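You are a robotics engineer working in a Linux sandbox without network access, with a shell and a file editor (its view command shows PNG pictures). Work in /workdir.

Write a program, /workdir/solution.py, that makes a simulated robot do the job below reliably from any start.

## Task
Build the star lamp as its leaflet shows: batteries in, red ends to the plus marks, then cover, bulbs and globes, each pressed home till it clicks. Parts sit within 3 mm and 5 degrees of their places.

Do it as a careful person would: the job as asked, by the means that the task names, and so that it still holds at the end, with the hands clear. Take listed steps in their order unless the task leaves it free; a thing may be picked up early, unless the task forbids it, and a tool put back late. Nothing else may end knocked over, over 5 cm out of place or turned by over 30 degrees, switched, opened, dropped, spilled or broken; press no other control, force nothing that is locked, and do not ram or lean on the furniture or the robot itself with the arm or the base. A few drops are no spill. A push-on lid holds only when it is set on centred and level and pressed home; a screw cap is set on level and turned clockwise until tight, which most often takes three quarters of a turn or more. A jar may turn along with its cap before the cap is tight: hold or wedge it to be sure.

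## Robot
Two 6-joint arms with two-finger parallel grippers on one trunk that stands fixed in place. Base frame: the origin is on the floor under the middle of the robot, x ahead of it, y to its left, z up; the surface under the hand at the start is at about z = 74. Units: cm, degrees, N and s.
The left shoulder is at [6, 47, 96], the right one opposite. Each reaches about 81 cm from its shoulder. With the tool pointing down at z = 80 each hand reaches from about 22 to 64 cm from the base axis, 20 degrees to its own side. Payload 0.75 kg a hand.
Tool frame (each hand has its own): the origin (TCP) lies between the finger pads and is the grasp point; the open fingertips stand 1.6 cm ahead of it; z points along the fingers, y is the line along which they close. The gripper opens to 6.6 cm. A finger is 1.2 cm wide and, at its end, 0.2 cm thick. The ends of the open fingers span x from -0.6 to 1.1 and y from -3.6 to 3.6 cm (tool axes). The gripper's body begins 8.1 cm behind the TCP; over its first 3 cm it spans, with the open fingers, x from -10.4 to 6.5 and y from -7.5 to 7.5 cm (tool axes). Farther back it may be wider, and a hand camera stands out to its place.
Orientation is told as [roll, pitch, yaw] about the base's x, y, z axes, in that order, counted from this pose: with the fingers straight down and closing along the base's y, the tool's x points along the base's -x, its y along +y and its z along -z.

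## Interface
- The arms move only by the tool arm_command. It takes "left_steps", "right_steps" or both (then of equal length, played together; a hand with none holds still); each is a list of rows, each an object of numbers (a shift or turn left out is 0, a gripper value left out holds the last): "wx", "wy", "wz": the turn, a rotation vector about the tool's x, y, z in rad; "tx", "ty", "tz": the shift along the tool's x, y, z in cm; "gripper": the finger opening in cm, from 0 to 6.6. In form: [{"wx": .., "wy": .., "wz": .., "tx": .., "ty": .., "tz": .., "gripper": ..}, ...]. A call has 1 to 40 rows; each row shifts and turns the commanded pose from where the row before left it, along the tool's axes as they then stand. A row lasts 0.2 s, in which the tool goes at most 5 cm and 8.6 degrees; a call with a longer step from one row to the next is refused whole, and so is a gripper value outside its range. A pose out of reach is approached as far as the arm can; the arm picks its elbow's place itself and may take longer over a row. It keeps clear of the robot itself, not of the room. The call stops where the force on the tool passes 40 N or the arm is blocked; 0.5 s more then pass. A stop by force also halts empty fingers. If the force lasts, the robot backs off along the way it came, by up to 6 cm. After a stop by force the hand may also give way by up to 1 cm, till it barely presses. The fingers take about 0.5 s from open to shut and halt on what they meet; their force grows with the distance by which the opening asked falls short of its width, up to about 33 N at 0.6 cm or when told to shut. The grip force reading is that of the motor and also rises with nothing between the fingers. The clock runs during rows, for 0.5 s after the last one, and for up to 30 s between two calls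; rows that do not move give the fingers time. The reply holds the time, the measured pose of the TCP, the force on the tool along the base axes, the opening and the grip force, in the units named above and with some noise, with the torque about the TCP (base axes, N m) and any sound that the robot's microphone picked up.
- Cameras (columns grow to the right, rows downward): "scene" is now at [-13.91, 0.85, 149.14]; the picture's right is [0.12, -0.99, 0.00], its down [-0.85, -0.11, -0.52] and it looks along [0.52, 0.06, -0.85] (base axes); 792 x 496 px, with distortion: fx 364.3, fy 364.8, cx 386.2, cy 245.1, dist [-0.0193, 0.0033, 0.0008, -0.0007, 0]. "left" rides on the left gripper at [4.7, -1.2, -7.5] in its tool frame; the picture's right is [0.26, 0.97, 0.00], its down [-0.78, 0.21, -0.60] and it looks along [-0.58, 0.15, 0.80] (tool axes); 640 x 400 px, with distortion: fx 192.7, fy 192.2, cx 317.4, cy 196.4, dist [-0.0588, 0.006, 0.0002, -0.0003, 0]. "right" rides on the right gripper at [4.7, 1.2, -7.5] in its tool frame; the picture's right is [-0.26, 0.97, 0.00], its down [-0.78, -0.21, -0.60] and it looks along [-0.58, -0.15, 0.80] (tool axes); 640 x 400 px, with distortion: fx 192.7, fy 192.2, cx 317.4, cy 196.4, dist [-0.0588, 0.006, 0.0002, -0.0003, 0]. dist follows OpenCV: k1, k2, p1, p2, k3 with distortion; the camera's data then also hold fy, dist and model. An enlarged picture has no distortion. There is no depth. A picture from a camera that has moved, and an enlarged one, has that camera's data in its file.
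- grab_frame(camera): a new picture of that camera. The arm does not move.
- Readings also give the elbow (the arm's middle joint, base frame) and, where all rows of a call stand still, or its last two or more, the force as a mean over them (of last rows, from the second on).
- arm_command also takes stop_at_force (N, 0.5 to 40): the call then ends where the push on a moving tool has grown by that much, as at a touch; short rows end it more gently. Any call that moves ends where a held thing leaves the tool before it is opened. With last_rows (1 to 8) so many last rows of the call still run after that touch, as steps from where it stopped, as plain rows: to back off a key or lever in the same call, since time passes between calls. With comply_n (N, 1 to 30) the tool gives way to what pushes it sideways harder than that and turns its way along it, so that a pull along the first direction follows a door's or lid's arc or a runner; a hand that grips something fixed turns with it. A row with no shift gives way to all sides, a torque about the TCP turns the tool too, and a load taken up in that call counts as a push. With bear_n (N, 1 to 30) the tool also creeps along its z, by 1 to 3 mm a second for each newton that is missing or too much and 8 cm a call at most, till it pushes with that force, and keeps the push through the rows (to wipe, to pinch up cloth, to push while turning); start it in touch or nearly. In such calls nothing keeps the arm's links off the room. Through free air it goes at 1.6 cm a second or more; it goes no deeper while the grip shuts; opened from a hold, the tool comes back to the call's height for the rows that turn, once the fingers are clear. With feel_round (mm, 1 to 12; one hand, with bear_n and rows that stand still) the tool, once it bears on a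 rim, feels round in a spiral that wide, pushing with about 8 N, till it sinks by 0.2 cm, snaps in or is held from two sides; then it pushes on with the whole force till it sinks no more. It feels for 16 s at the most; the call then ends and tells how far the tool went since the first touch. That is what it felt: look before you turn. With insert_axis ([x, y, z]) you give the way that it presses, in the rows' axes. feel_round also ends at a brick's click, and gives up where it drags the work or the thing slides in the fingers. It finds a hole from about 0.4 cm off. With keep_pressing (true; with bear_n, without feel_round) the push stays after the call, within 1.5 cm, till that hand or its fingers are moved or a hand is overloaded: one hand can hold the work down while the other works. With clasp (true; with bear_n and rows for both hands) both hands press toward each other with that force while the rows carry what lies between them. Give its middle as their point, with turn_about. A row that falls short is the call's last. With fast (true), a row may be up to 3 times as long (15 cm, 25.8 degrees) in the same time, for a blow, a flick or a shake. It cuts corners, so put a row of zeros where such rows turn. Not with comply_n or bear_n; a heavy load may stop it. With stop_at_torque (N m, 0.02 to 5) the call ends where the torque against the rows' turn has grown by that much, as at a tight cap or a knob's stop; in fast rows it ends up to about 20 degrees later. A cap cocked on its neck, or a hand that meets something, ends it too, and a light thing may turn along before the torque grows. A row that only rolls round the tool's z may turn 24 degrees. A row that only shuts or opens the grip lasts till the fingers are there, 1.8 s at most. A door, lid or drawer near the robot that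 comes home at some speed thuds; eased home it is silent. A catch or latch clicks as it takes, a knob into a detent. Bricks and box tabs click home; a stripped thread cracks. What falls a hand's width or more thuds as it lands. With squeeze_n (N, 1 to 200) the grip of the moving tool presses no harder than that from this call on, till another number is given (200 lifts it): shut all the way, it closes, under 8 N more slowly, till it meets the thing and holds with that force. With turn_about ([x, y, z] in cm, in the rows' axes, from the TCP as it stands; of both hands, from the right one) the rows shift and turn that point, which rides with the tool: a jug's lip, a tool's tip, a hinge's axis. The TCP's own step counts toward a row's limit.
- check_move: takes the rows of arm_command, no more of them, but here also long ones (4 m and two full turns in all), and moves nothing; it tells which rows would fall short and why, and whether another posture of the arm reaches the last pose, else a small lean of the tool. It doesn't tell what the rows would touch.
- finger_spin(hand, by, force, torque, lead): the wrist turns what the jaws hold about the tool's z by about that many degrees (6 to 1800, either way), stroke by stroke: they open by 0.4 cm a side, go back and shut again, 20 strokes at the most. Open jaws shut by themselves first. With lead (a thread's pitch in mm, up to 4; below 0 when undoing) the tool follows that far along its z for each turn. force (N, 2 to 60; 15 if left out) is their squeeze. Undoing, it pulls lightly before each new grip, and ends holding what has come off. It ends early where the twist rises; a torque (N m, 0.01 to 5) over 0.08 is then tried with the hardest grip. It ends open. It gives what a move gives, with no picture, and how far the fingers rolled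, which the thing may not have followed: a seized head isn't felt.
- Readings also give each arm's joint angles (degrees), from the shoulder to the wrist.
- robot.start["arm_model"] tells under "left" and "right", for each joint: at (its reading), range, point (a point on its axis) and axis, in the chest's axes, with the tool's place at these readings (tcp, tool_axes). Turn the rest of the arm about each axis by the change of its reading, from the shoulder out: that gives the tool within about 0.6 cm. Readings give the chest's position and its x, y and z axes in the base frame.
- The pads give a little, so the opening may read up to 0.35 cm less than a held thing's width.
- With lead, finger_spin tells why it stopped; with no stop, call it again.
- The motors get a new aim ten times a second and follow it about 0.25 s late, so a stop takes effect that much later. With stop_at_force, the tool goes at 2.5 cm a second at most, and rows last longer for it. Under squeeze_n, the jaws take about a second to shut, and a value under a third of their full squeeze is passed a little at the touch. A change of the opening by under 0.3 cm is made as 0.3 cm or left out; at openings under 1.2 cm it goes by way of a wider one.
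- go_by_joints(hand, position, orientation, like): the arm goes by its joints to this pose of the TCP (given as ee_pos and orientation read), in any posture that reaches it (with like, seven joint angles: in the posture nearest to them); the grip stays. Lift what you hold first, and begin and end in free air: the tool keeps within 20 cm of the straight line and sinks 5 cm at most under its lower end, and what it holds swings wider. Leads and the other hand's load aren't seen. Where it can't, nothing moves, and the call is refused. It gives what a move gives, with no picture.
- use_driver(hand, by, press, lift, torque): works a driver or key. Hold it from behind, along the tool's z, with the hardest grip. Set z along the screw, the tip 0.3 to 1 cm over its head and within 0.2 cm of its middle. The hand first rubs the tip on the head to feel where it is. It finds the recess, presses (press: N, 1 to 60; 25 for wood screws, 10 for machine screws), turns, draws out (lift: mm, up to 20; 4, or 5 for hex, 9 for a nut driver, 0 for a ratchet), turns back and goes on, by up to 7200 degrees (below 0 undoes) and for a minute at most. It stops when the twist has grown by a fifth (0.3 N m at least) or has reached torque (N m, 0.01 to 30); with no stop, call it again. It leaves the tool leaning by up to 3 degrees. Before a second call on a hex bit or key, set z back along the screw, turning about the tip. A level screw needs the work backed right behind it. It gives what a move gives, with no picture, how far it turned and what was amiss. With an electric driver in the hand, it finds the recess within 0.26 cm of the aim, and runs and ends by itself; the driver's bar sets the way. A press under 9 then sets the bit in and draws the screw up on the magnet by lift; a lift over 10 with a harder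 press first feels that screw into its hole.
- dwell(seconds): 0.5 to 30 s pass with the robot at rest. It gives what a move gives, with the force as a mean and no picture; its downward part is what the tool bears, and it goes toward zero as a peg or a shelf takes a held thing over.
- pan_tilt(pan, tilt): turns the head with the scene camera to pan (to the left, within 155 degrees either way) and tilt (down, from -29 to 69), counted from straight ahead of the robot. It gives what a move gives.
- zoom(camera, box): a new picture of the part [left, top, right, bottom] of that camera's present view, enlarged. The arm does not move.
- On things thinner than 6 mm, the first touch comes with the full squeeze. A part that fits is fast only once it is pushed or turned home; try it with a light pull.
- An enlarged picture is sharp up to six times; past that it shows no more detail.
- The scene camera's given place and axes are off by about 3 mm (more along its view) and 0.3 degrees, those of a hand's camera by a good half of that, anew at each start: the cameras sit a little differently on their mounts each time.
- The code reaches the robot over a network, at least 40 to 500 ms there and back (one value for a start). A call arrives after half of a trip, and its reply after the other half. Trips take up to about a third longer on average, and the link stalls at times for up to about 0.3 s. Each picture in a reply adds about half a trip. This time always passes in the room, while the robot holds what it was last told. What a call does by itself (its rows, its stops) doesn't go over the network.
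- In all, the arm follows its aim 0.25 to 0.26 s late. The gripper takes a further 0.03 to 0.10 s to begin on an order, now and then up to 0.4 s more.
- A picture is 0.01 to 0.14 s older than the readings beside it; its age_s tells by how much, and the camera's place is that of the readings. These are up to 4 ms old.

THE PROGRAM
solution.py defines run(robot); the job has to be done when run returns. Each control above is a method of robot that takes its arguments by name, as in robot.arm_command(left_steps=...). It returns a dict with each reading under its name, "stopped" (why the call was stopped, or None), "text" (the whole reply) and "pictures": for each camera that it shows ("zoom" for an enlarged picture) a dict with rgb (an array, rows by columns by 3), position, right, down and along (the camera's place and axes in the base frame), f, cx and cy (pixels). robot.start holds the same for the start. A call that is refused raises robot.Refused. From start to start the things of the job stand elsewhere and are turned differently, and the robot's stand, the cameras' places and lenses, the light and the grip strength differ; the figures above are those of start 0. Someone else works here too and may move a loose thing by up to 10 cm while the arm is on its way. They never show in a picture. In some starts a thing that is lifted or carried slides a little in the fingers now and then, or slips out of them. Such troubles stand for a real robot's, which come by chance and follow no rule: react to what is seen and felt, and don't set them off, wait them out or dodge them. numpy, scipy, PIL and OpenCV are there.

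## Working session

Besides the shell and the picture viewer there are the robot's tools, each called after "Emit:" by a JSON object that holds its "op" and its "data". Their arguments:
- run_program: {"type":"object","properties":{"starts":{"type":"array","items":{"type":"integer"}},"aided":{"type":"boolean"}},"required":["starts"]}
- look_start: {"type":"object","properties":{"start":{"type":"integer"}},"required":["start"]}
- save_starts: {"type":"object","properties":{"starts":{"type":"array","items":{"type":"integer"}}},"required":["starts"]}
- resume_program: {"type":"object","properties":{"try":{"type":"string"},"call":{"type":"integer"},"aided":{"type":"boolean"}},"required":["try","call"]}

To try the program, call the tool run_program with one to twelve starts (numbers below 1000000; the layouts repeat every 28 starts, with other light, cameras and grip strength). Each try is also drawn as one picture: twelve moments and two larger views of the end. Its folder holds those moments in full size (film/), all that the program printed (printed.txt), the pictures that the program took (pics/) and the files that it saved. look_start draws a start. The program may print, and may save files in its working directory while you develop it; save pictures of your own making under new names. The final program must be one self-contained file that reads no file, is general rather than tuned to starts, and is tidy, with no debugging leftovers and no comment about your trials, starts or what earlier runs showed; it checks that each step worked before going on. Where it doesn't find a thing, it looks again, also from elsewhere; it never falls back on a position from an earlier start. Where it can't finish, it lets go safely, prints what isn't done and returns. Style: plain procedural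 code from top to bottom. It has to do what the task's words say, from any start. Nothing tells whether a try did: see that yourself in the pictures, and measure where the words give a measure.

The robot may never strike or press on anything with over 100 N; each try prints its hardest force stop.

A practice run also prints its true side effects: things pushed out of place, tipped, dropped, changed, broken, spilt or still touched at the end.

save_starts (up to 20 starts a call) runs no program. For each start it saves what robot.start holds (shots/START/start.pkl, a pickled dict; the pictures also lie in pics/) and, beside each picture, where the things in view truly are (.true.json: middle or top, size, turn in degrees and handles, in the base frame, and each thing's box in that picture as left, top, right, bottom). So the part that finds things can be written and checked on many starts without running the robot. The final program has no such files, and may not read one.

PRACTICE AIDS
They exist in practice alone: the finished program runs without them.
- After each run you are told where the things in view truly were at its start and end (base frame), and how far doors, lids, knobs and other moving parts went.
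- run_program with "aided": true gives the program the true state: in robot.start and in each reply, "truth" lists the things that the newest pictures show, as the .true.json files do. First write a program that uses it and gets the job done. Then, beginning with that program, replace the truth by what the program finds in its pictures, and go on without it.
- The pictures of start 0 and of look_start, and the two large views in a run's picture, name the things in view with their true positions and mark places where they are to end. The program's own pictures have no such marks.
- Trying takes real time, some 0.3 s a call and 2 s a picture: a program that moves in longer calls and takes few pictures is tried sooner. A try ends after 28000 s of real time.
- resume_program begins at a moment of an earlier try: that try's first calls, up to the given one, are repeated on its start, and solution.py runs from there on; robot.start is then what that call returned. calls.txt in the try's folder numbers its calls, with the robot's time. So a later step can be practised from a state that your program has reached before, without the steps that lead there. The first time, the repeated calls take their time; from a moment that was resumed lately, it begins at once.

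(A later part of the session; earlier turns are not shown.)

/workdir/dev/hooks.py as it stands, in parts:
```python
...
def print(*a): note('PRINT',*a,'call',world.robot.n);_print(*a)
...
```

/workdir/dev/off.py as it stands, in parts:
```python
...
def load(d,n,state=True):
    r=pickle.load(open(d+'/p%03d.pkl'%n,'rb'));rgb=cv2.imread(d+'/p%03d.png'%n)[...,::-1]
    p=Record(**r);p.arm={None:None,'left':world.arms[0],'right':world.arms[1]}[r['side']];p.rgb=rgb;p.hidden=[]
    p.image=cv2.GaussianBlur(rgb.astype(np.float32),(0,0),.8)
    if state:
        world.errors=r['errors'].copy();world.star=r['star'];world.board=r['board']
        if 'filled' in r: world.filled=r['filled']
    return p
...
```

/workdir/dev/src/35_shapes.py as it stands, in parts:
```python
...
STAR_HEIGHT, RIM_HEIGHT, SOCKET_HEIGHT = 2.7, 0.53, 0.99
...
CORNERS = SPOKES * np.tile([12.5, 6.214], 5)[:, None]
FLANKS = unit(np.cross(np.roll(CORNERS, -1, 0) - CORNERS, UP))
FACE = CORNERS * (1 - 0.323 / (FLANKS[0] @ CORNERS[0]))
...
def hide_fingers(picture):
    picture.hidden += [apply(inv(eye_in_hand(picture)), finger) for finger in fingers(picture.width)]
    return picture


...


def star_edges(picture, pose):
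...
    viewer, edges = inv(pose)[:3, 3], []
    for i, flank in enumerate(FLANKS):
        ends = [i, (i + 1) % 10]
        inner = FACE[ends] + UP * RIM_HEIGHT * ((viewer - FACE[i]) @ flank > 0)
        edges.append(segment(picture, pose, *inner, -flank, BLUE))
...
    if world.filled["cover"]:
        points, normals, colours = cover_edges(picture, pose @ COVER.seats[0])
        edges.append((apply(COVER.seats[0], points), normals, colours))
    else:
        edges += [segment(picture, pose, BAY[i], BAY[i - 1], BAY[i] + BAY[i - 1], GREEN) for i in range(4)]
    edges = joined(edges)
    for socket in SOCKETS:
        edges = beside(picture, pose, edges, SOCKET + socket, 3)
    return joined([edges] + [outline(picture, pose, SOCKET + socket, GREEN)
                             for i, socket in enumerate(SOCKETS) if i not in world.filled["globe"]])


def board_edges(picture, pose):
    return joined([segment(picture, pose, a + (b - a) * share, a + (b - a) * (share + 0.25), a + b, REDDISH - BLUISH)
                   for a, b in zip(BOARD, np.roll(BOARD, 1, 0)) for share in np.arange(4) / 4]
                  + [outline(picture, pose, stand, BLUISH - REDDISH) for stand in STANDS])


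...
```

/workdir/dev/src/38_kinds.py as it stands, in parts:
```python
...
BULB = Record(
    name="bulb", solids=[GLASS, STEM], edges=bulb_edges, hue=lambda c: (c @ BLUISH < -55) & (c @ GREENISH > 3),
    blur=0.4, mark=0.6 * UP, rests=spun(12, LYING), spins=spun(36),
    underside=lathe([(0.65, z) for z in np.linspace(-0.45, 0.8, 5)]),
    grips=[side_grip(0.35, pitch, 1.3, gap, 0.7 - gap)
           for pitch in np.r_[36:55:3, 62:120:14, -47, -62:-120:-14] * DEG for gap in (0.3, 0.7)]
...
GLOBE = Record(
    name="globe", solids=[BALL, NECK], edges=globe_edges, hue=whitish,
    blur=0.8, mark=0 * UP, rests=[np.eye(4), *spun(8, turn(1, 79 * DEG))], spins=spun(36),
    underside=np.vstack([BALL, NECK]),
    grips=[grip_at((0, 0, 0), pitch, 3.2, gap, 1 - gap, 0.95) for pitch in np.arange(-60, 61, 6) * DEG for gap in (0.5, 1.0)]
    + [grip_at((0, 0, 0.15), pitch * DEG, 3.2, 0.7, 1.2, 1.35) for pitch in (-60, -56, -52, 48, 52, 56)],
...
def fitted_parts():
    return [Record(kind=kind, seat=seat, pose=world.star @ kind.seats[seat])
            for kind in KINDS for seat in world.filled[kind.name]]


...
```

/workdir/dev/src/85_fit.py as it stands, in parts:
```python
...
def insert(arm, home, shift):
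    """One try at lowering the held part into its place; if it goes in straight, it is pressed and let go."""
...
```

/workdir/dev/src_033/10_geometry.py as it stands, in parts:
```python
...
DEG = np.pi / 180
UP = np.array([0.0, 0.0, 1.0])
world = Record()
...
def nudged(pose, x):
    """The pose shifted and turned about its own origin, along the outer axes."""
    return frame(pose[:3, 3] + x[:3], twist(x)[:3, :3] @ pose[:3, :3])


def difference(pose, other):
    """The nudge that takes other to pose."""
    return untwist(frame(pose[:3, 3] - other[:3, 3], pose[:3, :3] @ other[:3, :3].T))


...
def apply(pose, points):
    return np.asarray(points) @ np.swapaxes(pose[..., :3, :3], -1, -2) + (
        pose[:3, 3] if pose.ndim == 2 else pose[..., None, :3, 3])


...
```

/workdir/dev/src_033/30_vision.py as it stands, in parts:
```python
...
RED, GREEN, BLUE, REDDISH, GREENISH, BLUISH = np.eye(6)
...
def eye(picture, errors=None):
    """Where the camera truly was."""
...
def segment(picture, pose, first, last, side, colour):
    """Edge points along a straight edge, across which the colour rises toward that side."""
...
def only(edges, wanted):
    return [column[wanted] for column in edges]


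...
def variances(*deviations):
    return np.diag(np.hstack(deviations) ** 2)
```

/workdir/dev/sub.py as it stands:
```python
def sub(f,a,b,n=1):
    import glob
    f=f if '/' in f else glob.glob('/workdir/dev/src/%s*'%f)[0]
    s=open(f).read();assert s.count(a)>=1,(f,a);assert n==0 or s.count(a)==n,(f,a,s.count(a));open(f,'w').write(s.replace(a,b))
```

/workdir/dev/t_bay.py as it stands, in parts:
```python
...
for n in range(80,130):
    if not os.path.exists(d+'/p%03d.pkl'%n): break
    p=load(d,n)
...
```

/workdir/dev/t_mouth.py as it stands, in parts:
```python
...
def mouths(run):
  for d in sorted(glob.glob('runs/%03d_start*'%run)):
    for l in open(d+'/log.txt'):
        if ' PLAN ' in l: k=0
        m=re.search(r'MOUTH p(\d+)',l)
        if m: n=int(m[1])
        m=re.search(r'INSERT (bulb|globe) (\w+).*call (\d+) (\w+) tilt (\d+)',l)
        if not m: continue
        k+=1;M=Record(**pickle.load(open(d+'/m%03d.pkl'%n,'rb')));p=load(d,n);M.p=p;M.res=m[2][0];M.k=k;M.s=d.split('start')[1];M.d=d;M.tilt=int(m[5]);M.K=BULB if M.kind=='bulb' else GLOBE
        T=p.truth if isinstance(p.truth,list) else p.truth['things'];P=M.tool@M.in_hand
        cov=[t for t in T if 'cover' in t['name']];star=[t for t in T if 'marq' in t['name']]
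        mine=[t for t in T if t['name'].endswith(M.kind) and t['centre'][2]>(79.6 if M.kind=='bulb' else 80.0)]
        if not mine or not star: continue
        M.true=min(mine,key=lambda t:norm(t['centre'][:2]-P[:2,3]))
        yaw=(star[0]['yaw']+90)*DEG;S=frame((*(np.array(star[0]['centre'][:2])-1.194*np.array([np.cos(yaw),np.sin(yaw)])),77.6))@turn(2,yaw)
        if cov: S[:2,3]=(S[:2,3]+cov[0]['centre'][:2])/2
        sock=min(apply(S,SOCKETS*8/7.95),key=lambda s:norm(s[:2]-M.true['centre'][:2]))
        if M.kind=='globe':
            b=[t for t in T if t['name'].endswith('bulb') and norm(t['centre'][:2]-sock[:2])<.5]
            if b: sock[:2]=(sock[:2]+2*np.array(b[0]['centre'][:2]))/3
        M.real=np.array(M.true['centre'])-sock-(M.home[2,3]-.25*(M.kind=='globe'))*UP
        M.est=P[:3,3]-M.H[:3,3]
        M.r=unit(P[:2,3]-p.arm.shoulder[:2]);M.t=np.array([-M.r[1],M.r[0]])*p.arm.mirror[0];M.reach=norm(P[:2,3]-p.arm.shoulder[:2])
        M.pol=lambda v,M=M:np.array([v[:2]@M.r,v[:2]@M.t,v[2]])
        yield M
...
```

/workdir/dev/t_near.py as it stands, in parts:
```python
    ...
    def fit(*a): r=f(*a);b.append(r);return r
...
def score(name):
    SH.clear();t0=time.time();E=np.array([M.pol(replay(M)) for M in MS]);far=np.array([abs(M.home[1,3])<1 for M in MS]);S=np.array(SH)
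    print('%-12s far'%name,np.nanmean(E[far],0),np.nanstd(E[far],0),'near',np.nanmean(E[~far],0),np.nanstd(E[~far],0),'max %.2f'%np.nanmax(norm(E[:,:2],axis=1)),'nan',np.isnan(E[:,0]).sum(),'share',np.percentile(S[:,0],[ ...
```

```bash
cd /workdir; cp dev/src/35_shapes.py /tmp/35_old.py; cat > /tmp/e.py <<'EOF'
import sys;sys.path.insert(0,'/workdir/dev')
from sub import sub
sub('35','''def star_edges(picture, pose):
    """The rim's two sides, the bay's mouth and the sockets, as far as they are still bare."""
    viewer, edges = inv(pose)[:3, 3], []
    for i, flank in enumerate(FLANKS):
        ends = [i, (i + 1) % 10]
        inner = FACE[ends] + UP * RIM_HEIGHT * ((viewer - FACE[i]) @ flank > 0)
        edges.append(segment(picture, pose, *inner, -flank, BLUE))
        if (viewer - CORNERS[i]) @ flank < 0:
            edges.append(segment(picture, pose, *(CORNERS[ends] + UP * RIM_HEIGHT), flank, BLUE))
''','''def over_star(points):
    outside = points @ FLANKS.T > FLANKS[0] @ CORNERS[0]
    return ~(outside[..., ::2] & outside[..., 1::2]).any(-1)


def star_edges(picture, pose):
    """The face's border, the foot of the walls, the bay or its cover, and the sockets. The rim's top may glare."""
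    viewer, edges = inv(pose)[:3, 3], []
    for i, flank in enumerate(FLANKS):
        ends = [i, (i + 1) % 10]
        inner = FACE[ends] + UP * RIM_HEIGHT * ((viewer - FACE[i]) @ flank > 0)
        edges.append(segment(picture, pose, *inner, -flank, BLUE))
        if (viewer - CORNERS[i]) @ flank > 0:
            foot = segment(picture, pose, *(CORNERS[ends] - UP * STAR_HEIGHT), flank, GREENISH - REDDISH)
            edges.append(only(foot, ~over_star(foot[0] + (viewer - foot[0]) * STAR_HEIGHT / (viewer[2] + STAR_HEIGHT))))
''')
sub('50','''    outside = local @ FLANKS.T > FLANKS[0] @ CORNERS[0]
    on_star = ~(outside[..., ::2] & outside[..., 1::2]).any(-1)
''','')
sub('50',"np.where(on_star, ","np.where(over_star(local), ")
sub('60',"best.count < 40","best.count < 30")
EOF
python /tmp/e.py; cat > /tmp/t.py <<'EOF'
exec(open('/workdir/dev/t_near.py').read())
score('new')
new=star_edges;s=open('/tmp/35_old.py').read();exec(s[s.index('def star_edges'):s.index('def board_edges')]);old=star_edges
R={}
for d in sorted(glob.glob('runs/033_start*')):
    N=[int(m[1]) for m in re.finditer(r'star p(\d+) ok',open(d+'/log.txt').read())]
    sc=[n for n in N if pickle.load(open(d+'/p%03d.pkl'%n,'rb'))['side'] is None];hand=[n for n in N if n not in sc][:14]
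    for n in sc[1:6]+hand:
        if not os.path.exists(d+'/p%03d.pkl'%(n+1)): continue
        p=load(d,n);load(d,n+1);p=load(d,n,False)
        if p.arm: hide_fingers(p)
        cam=eye(p);S=world.star;p.hidden+=[apply(inv(cam)@q.pose,s) for q in fitted_parts() for s in q.kind.solids if q.kind in(BULB,GLOBE)]
        r=[fit([(p,cam)],e,lambda x:nudged(S,x),variances([.3]*3,[.01]*3),8) for e in(old,new)]
        R.setdefault('hand' if p.arm else 'scene',[]).append([r[0].share,r[1].share,r[0].count,r[1].count,*difference(r[1].pose,r[0].pose)/[1,1,1,DEG,DEG,DEG]])
for k,v in R.items(): v=np.array(v);print(k,len(v),'\n',v.mean(0),'\n',v.std(0),'\n',v.min(0))
EOF
timeout 560 python /tmp/t.py
```

```text
new          far [0.   0.05 0.1 ] [0.05 0.05 0.05] near [-0.    0.01  0.03] [0.06 0.04 0.07] max 0.17 nan 0 share [0.48 0.7  0.89] count [ 30.  46. 151.] fails 1.0 15s
scene 47 
 [  0.97   0.97 377.26 357.3    0.07   0.    -0.06   0.02  -0.08   0.01] 
 [ 0.02  0.02 62.36 46.44  0.03  0.    0.03  0.02  0.02  0.01] 
 [  0.89   0.89 207.   231.     0.03  -0.01  -0.15  -0.02  -0.18  -0.02]
hand 168 
 [  0.87   0.89 172.35 147.44   0.    -0.     0.01  -0.01  -0.     0.01] 
 [ 0.14  0.13 61.48 42.37  0.02  0.04  0.05  0.11  0.12  0.12] 
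 [ 0.05  0.05 19.   16.   -0.16 -0.18 -0.07 -0.51 -0.42 -0.31]
```

```bash
cd /workdir; wc -l dev/src/*.py; cat dev/src/10_geometry.py dev/src/20_arm.py
```

```text
   86 dev/src/10_geometry.py
  171 dev/src/20_arm.py
  184 dev/src/30_vision.py
  112 dev/src/35_shapes.py
  123 dev/src/38_kinds.py
  107 dev/src/50_terrain.py
  139 dev/src/60_star.py
  159 dev/src/62_survey.py
  125 dev/src/70_plan.py
  146 dev/src/80_act.py
   89 dev/src/85_fit.py
   95 dev/src/90_main.py
 1536 total
"""Builds the star lamp: batteries, cover, bulbs and globes, each pressed home.

Lengths are in cm, forces in N, angles in radians; poses are 4x4 matrices in the base frame.
"""
import re
from types import SimpleNamespace as Record

import cv2
import numpy as np
from numpy.linalg import inv, norm
from scipy.optimize import linprog
from scipy.spatial.transform import Rotation

DEG = np.pi / 180
UP = np.array([0.0, 0.0, 1.0])
world = Record()


class Setback(Exception):
    """A step did not work out and has to be tried afresh."""


# ---------------------------------------------------------------- geometry

def unit(v):
    return v / np.maximum(norm(v, axis=-1, keepdims=True), 1e-9)


def frame(position=(0, 0, 0), axes=np.eye(3)):
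    pose = np.eye(4)
    pose[:3, :3], pose[:3, 3] = axes, position
    return pose


def turn(axis, angle):
    """Poses turned about a coordinate axis, one for each angle."""
    pose = np.tile(np.eye(4), np.shape(angle) + (1, 1))
    i, j = (axis + 1) % 3, (axis + 2) % 3
    pose[..., i, i] = pose[..., j, j] = np.cos(angle)
    pose[..., j, i], pose[..., i, j] = np.sin(angle), -np.sin(angle)
    return pose


def twist(x):
    return frame(x[:3], cv2.Rodrigues(np.array(x[3:6], float))[0])


def untwist(pose):
    return np.r_[pose[:3, 3], Rotation.from_matrix(pose[:3, :3]).as_rotvec()]


def nudged(pose, x):
    """The pose shifted and turned about its own origin, along the outer axes."""
    return frame(pose[:3, 3] + x[:3], twist(x)[:3, :3] @ pose[:3, :3])


def difference(pose, other):
    """The nudge that takes other to pose."""
    return untwist(frame(pose[:3, 3] - other[:3, 3], pose[:3, :3] @ other[:3, :3].T))


def raised(pose, height):
    return frame(UP * height) @ pose


def apply(pose, points):
    return np.asarray(points) @ np.swapaxes(pose[..., :3, :3], -1, -2) + (
        pose[:3, 3] if pose.ndim == 2 else pose[..., None, :3, 3])


def slope(function, x, step=1e-5):
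    """The Jacobian of a function at x."""
    value = function(x)
    return np.stack([(function(x + h) - value) / step for h in np.eye(len(x)) * step], -1)


def lathe(profile, count=32):
    """Points on a body of revolution about z, given as (radius, height) pairs."""
    angles = np.arange(count) * 2 * np.pi / count
    return np.array([[r * np.cos(a), r * np.sin(a), z] for r, z in profile for a in angles])


def rectangle(half_x, half_y, z=0.0):
    return np.array([[half_x, half_y, z], [-half_x, half_y, z], [-half_x, -half_y, z], [half_x, -half_y, z]])


# ---------------------------------------------------------------- arms

LINKS = [(2, (0, 0, 0)), (1, (5.955, 0, 30)), (1, (0, 0, 30)), (2, (0, 0, 0)), (1, (0, 0, 0)), (2, (0, 0, 19.97))]
LOWEST = np.array([-165, -60, 24, -160, 10, -165]) * DEG
HIGHEST = np.array([165, 69.3, 160, 160, 118, 165]) * DEG
STIFFNESS = np.array([15000, 26500, 22700, 4500, 3700, 1040])      # N cm per radian
REVERSAL = np.array([0.06, 0.15, 0.1, 0.2, 0.2, 0.3]) * DEG       # a step this big takes up a joint's friction
SHOULDER = np.eye(6)[1]
OPEN = 6.6


def joint_frames(arm, q):
    """The frames of the six joints, then that of the tool."""
    pose, frames = frame(arm.shoulder), []
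    for (axis, link), angle in zip(LINKS, np.moveaxis(q, -1, 0)):
        frames.append(pose @ turn(axis, angle))
        pose = frames[-1] @ frame(link)
    return frames + [pose]


def forward(arm, q):
    return joint_frames(arm, q)[-1]


def inverse(arm, pose):
    """Joint angles for tool poses; NaN where they are out of reach."""
    upper, bend = np.hypot(5.955, 30), np.arctan2(5.955, 30)
    wrist = pose[..., :3, 3] - pose[..., :3, 2] * LINKS[5][1][2] - arm.shoulder
    radius, span = norm(wrist[..., :2], axis=-1), norm(wrist, axis=-1)
    with np.errstate(invalid="ignore"):
        lift = np.arccos((upper ** 2 + span ** 2 - 900) / (2 * upper * span))
        fold = np.arccos((upper ** 2 + 900 - span ** 2) / (60 * upper))
    waist = np.arctan2(wrist[..., 1], wrist[..., 0])
    shoulder, elbow = np.arctan2(radius, wrist[..., 2]) - lift - bend, np.pi - fold + bend
    m = turn(1, -shoulder - elbow) @ turn(2, -waist) @ pose
    return np.stack([waist, shoulder, elbow, np.arctan2(m[..., 1, 2], m[..., 0, 2]),
                     np.arccos(np.clip(m[..., 2, 2], -1, 1)), np.arctan2(m[..., 2, 1], -m[..., 2, 0])], -1)


def joint_errors(arm):
    return world.errors[arm.slot][:6]


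def tool(arm):
    """Where the tool truly is."""
    return forward(arm, arm.q + joint_errors(arm))


def joints_for(arm, pose):
    return inverse(arm, pose) - joint_errors(arm)


def take_readings(reply):
    for arm in world.arms:
        axes = Rotation.from_euler("xyz", reply[arm.side + "_orientation"], degrees=True).as_matrix()
        arm.read = frame(reply[arm.side + "_ee_pos"], axes @ np.diag([-1, 1, -1]))
        arm.q = inverse(arm, arm.read)
        arm.width, arm.push = reply[arm.side + "_width"], reply[arm.side + "_force"][2]
    return listen(reply)


def friction(arm, q):
    """How far each joint's aim leads it: the middle and the half width of its dead band."""
    reach = norm(forward(arm, q)[:2, 3] - arm.shoulder[:2])
    middle = np.array([0, 0.65 - 0.021 * reach, 0, 0, 0, 0]) * DEG
    return middle + arm.bias, np.array([0.14, 0.75 + 0.008 * reach, 0.3, 0.2, 0.25, 0.2]) * DEG


def send(arm, aims, grip=None):
    """Plays a list of joint aims, a row each, or several where the step is too long for one."""
    rows, last = [], forward(arm, arm.aim)
    for pose in forward(arm, np.array(aims)):
        whole = difference(pose, last)
        count = int(max(norm(whole[:3]) / 4.8, norm(whole[3:]) / 0.145)) + 1
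        for _ in range(count):
            step = last[:3, :3].T @ whole.reshape(2, 3).T / count
            rows.append(dict(zip(("tx", "ty", "tz", "wx", "wy", "wz"), step.T.ravel().round(6).tolist())))
            last = nudged(last, whole / count)
    if grip is not None:
        rows[0]["gripper"] = float(grip)
    for first in range(0, len(rows), 40):
        reply = take_readings(world.robot.arm_command(**{arm.side + "_steps": rows[first:first + 40]}))
        if reply["stopped"]:
            arm.aim = arm.q
            raise Setback(f"the {arm.side} arm was stopped: {reply['stopped']}")
    arm.aim = aims[-1]


def follow(arm, path, grip=None, free=True):
    """Moves along joint angles, leading each joint by its friction, which is learnt in free air."""
    start = last = arm.q
    middle, band = friction(arm, start)
    way, aims = np.clip((arm.aim - start - middle) / band, -1, 1), []
    for q in path:
        way = np.clip(way + (q - last) / REVERSAL, -1, 1)
        middle, band = friction(arm, q)
        aims.append(q + middle + way * band)
        last = q
    send(arm, aims + 2 * aims[-1:], grip)
    if free:
        miss = arm.aim - arm.q - middle
        sliding = (np.abs(way) == 1) & (np.abs(arm.q - start) > REVERSAL)
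        miss -= np.where(sliding, way * band, np.clip(miss, -band, band))
        if np.abs(miss).max() > 5 * DEG:
            arm.aim, arm.bias = arm.q, np.zeros(6)
            raise Setback(f"the {arm.side} arm fell short of its aim")
        arm.bias = np.clip(arm.bias + 0.7 * miss, -4 * DEG, 4 * DEG)


def eased(count):
    """Shares of a way that begin and end slowly."""
    share = np.arange(1, count + 1) / count
    return share - 0.11 * np.sin(2 * np.pi * share)


def sweep(arm, first, last, pace=1.0):
    """Rows from one set of joint angles to another."""
    poses = forward(arm, np.linspace(first, last, 9))
    steps = np.array([difference(b, a) for a, b in zip(poses, poses[1:])])
    rows = max(norm(steps[:, :3], axis=1).sum() / 3.2, norm(steps[:, 3:], axis=1).sum() / 0.11) / pace
    return [first + (last - first) * share for share in eased(int(rows) + 2)]


def line(arm, pose, speed):
    """Rows along the straight line to a pose, at about that many cm a second."""
    start = tool(arm)
    whole = difference(pose, start)
    count = int(max(norm(whole[:3]), 10 * norm(whole[3:])) / speed / 0.2) + 1
    path = joints_for(arm, np.array([nudged(start, whole * share) for share in eased(count)]))
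    if not (np.abs(np.diff(np.vstack([arm.q, path]), axis=0)) < 0.6).all():
        raise Setback("a straight move is out of reach")
    return list(path)


def move(arm, pose, speed=6.0, grip=None, free=True):
    follow(arm, line(arm, pose, speed), grip, free)


def set_fingers(arm, opening):
    send(arm, [arm.aim], opening)


def offset(arm, pose, point):
    """How far a point of the tool is from where it would be at that pose."""
    return apply(tool(arm), point) - apply(pose, point)


def line_up(arm, pose, point, within):
    """Comes down to a pose in short steps, and again, until a point of the tool is that near to plumb over it."""
    for height in (1.0, 0.6, 0.25, 0, 0.7, 0.3, 0, 0.7, 0.3, 0):
        move(arm, raised(pose, height), 3)
        if height < 0.4 and norm(offset(arm, pose, point)[:2]) < within:
            break


def descend(arm, pose, point, step=0.45):
    """Comes straight down to a pose, or until the tool rests lightly on something. Returns the height left."""
    left, idle, stalls = offset(arm, pose, point)[2], max(arm.push, 2), 0
    while left > 0.1 and stalls < 4 and arm.push < idle + 7 - stalls * (2 if left < 1.1 else 4.5):
        move(arm, raised(pose, max(left - step, -0.1) - 0.2 * stalls), 2, free=False)
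        last, left = left, offset(arm, pose, point)[2]
        stalls = stalls + 1 if left > last - 0.08 else 0
    return left


def lean_on(arm, posture, point, force):
    """Presses straight down at a point of the tool: the shoulder pushes, and the other joints keep that posture."""
    levers = slope(lambda q: apply(forward(arm, q), point)[2], posture)
    middle, band = friction(arm, posture)
    aim = posture + middle - force * levers / STIFFNESS + SHOULDER * (arm.q - posture + band * (force > 0))
    send(arm, [arm.aim + (aim - arm.aim) * share for share in eased(3)])
```

```bash
cd /workdir; cat dev/src/80_act.py dev/src/85_fit.py
```

```text
# ---------------------------------------------------------------- taking and placing

TIP = np.array([0.365, 0, 1.6])


def reach_over(arm, pose, grip=None):
    goal = joints_for(arm, pose)
    if np.isnan(goal).any():
        raise Setback("the place is out of reach")
    travel(arm, goal, grip, 0.7 if arm.held else 1.0)


def grasp(arm, pose, grip):
    """Comes down on a thing from the hover above it and shuts the fingers on it."""
    set_fingers(arm, grip.opening)
    line_up(arm, raised(pose, 1.5), TIP, 0.25 * (grip.opening - grip.width))
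    descend(arm, pose, TIP, 0.7)
    if arm.push > 8:
        lean_on(arm, arm.q, TIP, 0)
    set_fingers(arm, 0)
    if not grip.width - 0.5 < arm.width < grip.width + 0.25:
        raise Setback("the fingers did not get hold")


def see_held(arm, part, play):
    """Measures how the part sits in the fingers. Returns how far it has swivelled there, or None if it is not seen.

    A picture tells little about depth, so that is mostly kept unless the part has shifted by more than the play.
    """
    kind, before = part.kind, part.in_hand
    size = np.ptp(np.vstack(kind.solids), axis=0).max()
    picture = hide_fingers(look(arm, apply(tool(arm), before[:3, 3]), 3.5 + 1.6 * size))
    camera, down = eye_in_hand(picture), -tool(arm)[2, :3] * (1, 0, 1)
    starts = [frame(down * way) @ before for way in (0, 0.5, 1.0, -0.5)]
    starts += [frame(TIP) @ turn(1, way * kind.sway) @ frame(-TIP) @ before for way in (3, -3, 6, -6)]
    tries = [fit_part(picture, kind, pose, variances(0.2, 0.06, 0.2, 0.02, kind.sway, 0.02), 0.03 * picture.f, camera)
             for pose in starts]
    seen = max(tries, key=lambda result: result.count * result.share * (1.6 if result is tries[0] else 1))
    if seen.share < 0.45:
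        return None
    change, sight = difference(seen.pose, before), unit(seen.pose[:3, 3] - camera[:3, 3])
    deeper = change[:3] @ sight
    slid = norm(change[:3] - deeper * sight) > play or abs(deeper) > 0.5
    part.in_hand = seen.pose if slid else frame(-0.7 * deeper * sight) @ seen.pose
    return abs(change[4])


def check_held(arm, play):
    if see_held(arm, arm.held, play) is None:
        raise Setback(f"the {arm.held.kind.name} is not in the fingers as it should be")


def seize(arm, part, grip, hold):
    """Looks at a part from the hover above it and grasps it."""
    kind = part.kind
    use(arm)
    reach_over(arm, raised(part.pose @ hold, HOVER), OPEN)
    world.attempt = part.pose @ hold
    picture = hide_fingers(look(arm, part.pose[:3, 3], 8 + 4 * kind.blur))
    spread = variances(0.7, 0.7, 0.2, 0.7 * kind.sway, 0.7 * kind.sway, 0.15 * (kind is not GLOBE) + 0.001)
    tries = [fit_part(picture, kind, frame(shift) @ part.pose, spread, 0.05 * picture.f)
             for shift in [(0, 0, 0), *SPOKES[::2] * 0.6]]
    seen = max(tries, key=lambda result: result.count)
    if seen.share < 0.6:
        raise Setback(f"the {kind.name} is not where it was")
    grasp(arm, seen.pose @ hold, grip)
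    part.width, part.seat, part.in_hand = grip.width, None, inv(tool(arm)) @ seen.pose
    part.in_hand[1, 3] = inv(hold)[1, 3]


def take(plan):
    arm, part = plan.arm, plan.part
    seize(arm, part, plan.grip, plan.hold)
    arm.held, world.parts = part, [other for other in world.parts if other is not part]
    move(arm, raised(tool(arm), HOVER), 5)
    check_held(arm, 0.35)


def let_go(arm):
    """Opens the fingers as far as there is room, and lifts the hand away."""
    maps, openings = terrain(), np.minimum(arm.width + np.array([0.7, 1.1, 1.7]), OPEN)
    set_fingers(arm, min(openings, key=lambda opening: crowding(maps, tool(arm), opening) - 0.1 * opening))
    arm.held = None
    move(arm, raised(tool(arm), HOVER), 5)


def lay_down(arm, poses):
    """Leaves the held part in the easiest of these poses."""
    part = arm.held
    maps, poses = terrain(), np.reshape(poses, (-1, 1, 4, 4)) @ part.kind.spins
    for lift in (0, 0.6, 1.2):
        costs = hand_costs(maps, raised(poses, lift) @ inv(part.in_hand), [part.width + 0.6] * len(poses), [arm])[0]
        if np.isfinite(costs).any():
            break
    else:
        raise Setback(f"there is no place to lay the {part.kind.name} down")
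    part.pose = poses[np.unravel_index(np.argmin(costs), costs.shape)]
    goal = part.pose @ inv(part.in_hand)
    use(arm)
    reach_over(arm, raised(goal, HOVER))
    move(arm, raised(goal, lift + 1), 4)
    descend(arm, raised(goal, -0.1), TIP)
    part.pose[:2, 3] = (tool(arm) @ part.in_hand)[:2, 3]
    let_go(arm)
    world.parts.append(part)


def star_near(arm, at):
    """The star's pose as this arm has to aim at it, from a wide picture and a closer one about that point."""
    found = None
    for span in (60, 24):
        picture = hide_fingers(look(arm, at, span))
        if arm.held:
            held = inv(eye_in_hand(picture)) @ arm.held.in_hand
            picture.hidden += [apply(held, solid) for solid in arm.held.kind.solids]
        seen = see_star(picture)
        found = found if seen is None else eye(picture) @ seen
    if found is None:
        raise Setback("the star is not where it was")
    return found


def slide_star(goal):
    """Slides the star over the board by a bare socket or by the cover's knob."""
    if world.filled["cover"] and world.filled["bulb"]:
        handles, grips = COVER.seats, COVER.grips
    else:
        handles, grips = [frame(socket) for socket in SOCKETS], knob_grips(0.15)
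    maps, costs = terrain(), []
    for handle in handles:
        poses = tool_poses(COVER, handle, grips)
        costs.append(hand_costs(maps, world.star @ poses, [grip.opening for grip in grips], world.arms)
                     + [strain(arm, goal @ poses) for arm in world.arms] + [[grip.cost] for grip in grips])
    if not np.isfinite(np.min(costs)):
        raise Setback("no hand reaches the star")
    handle, side, grip, spin = np.unravel_index(np.argmin(costs), np.shape(costs))
    arm, hold = world.arms[side], handles[handle] @ COVER.spins[spin] @ grips[grip].pose
    use(arm)
    reach_over(arm, raised(world.star @ hold, HOVER), OPEN)
    grasp(arm, star_near(arm, world.star[:3, 3]) @ hold, grips[grip])
    move(arm, goal @ inv(world.star) @ tool(arm), 4, free=False)
    world.star, world.slides = goal, world.slides + 1
    let_go(arm)
    find_star()



# ---------------------------------------------------------------- setting parts in

def bring(arm):
    """Carries the held part over the best seat. Returns the seat and the part's pose there, in the star's frame."""
    part, kind, maps = arm.held, arm.held.kind, terrain()
    grips, seats = [Record(pose=inv(part.in_hand), width=part.width, fits=True)], empty_seats(kind)
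    costs = np.array([seating_costs(maps, kind, seat, grips, [arm])[0, 0] - 0.5 * min(hardship(maps, kind, seat), 5)
                      for seat in seats])
    if not np.isfinite(costs.min()):
        raise Setback(f"the {kind.name} cannot be set in as it is held")
    row, spin = np.unravel_index(np.argmin(costs), costs.shape)
    home = kind.seats[seats[row]] @ kind.spins[spin]
    world.attempt = world.star @ home @ inv(part.in_hand)
    use(arm)
    reach_over(arm, raised(world.attempt, kind.entry + 1.5))
    return seats[row], home


def press(arm, point, forces):
    """Presses down harder and harder until something clicks or gives way, then eases off."""
    posture, start, fitted = arm.q, tool(arm), len(fitted_parts())
    for force in forces:
        lean_on(arm, posture, point, force)
        if len(fitted_parts()) != fitted or offset(arm, start, point)[2] < -0.5:
            break
    lean_on(arm, posture, point, 3)


def insert(arm, home, shift):
    """One try at lowering the held part into its place; if it goes in straight, it is pressed and let go."""
    part, kind = arm.held, arm.held.kind
    check_held(arm, 0.15)
    place = star_near(arm, (world.star @ home)[:3, 3]) @ frame(shift) @ home
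    goal = place @ inv(part.in_hand)
    lead = apply(inv(goal), place[:3, 3] + kind.lead * UP)
    if kind.entry > kind.mouth:
        line_up(arm, raised(goal, kind.entry + 0.1), lead, 0.2)
    line_up(arm, raised(goal, kind.mouth + 0.25), lead, 0.12)
    doubt_star(0.2, 1.0 * DEG)
    inside = descend(arm, goal, lead) < kind.catch
    if arm.held and inside:
        press(arm, lead, (9, 13, 17))
    if arm.held and (not inside or (see_held(arm, part, 0.35) or 0) > 10 * DEG):
        move(arm, raised(tool(arm), kind.entry + 1.3 - offset(arm, goal, lead)[2]), 3, free=False)
    else:
        let_go(arm)


def press_home(kind, seat):
    """Presses a part that rests in its seat home with the fingertips."""
    world.presses += 1
    top = frame((*kind.seats[seat][:2, 3], apply(kind.seats[seat], np.vstack(kind.solids))[:, 2].max()))
    poses = tool_poses(BULB, top, POKES)
    maps = terrain(resting_parts(kind))
    costs = hand_costs(maps, world.star @ poses, [poke.opening for poke in POKES], world.arms, PUSH)
    costs += [[poke.cost] for poke in POKES]
    if not np.isfinite(costs.min()):
        raise Setback(f"no hand can press the {kind.name}")
    side, poke, spin = np.unravel_index(np.argmin(costs), costs.shape)
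    arm, world.attempt = world.arms[side], world.star @ poses[poke, spin]
    use(arm)
    reach_over(arm, raised(world.attempt, HOVER), POKES[poke].opening)
    goal = star_near(arm, (world.star @ top)[:3, 3]) @ poses[poke, spin]
    line_up(arm, raised(goal, 0.6), TIP, 0.12)
    doubt_star(0.2, 1.0 * DEG)
    if 0.1 < descend(arm, raised(goal, -0.5), TIP) < 0.5 + kind.catch and seat in empty_seats(kind):
        press(arm, TIP, (12, 17, 22, 27))
    move(arm, raised(tool(arm), HOVER), 5)
    if seat in empty_seats(kind):
        raise Setback(f"the {kind.name} does not click home")


def set_in(arm):
    """Sets the held part into the star, with the aim shifted a little where it does not go in, and presses it home."""
    kind = arm.held.kind
    seat, home = bring(arm)
    for shift in np.vstack([np.zeros((2, 3)), SPOKES[[0, 5, 8, 2]] * kind.leeway]):
        insert(arm, home, shift)
        if KINDS.index(kind) > KINDS.index(next_kind() or kind):
            raise Setback(f"a {next_kind().name} has come loose")
        if not arm.held:
            break
    else:
        raise Setback(f"the {kind.name} does not go in")
    world.presses = 0
    if seat in empty_seats(kind):
        press_home(kind, seat)
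```

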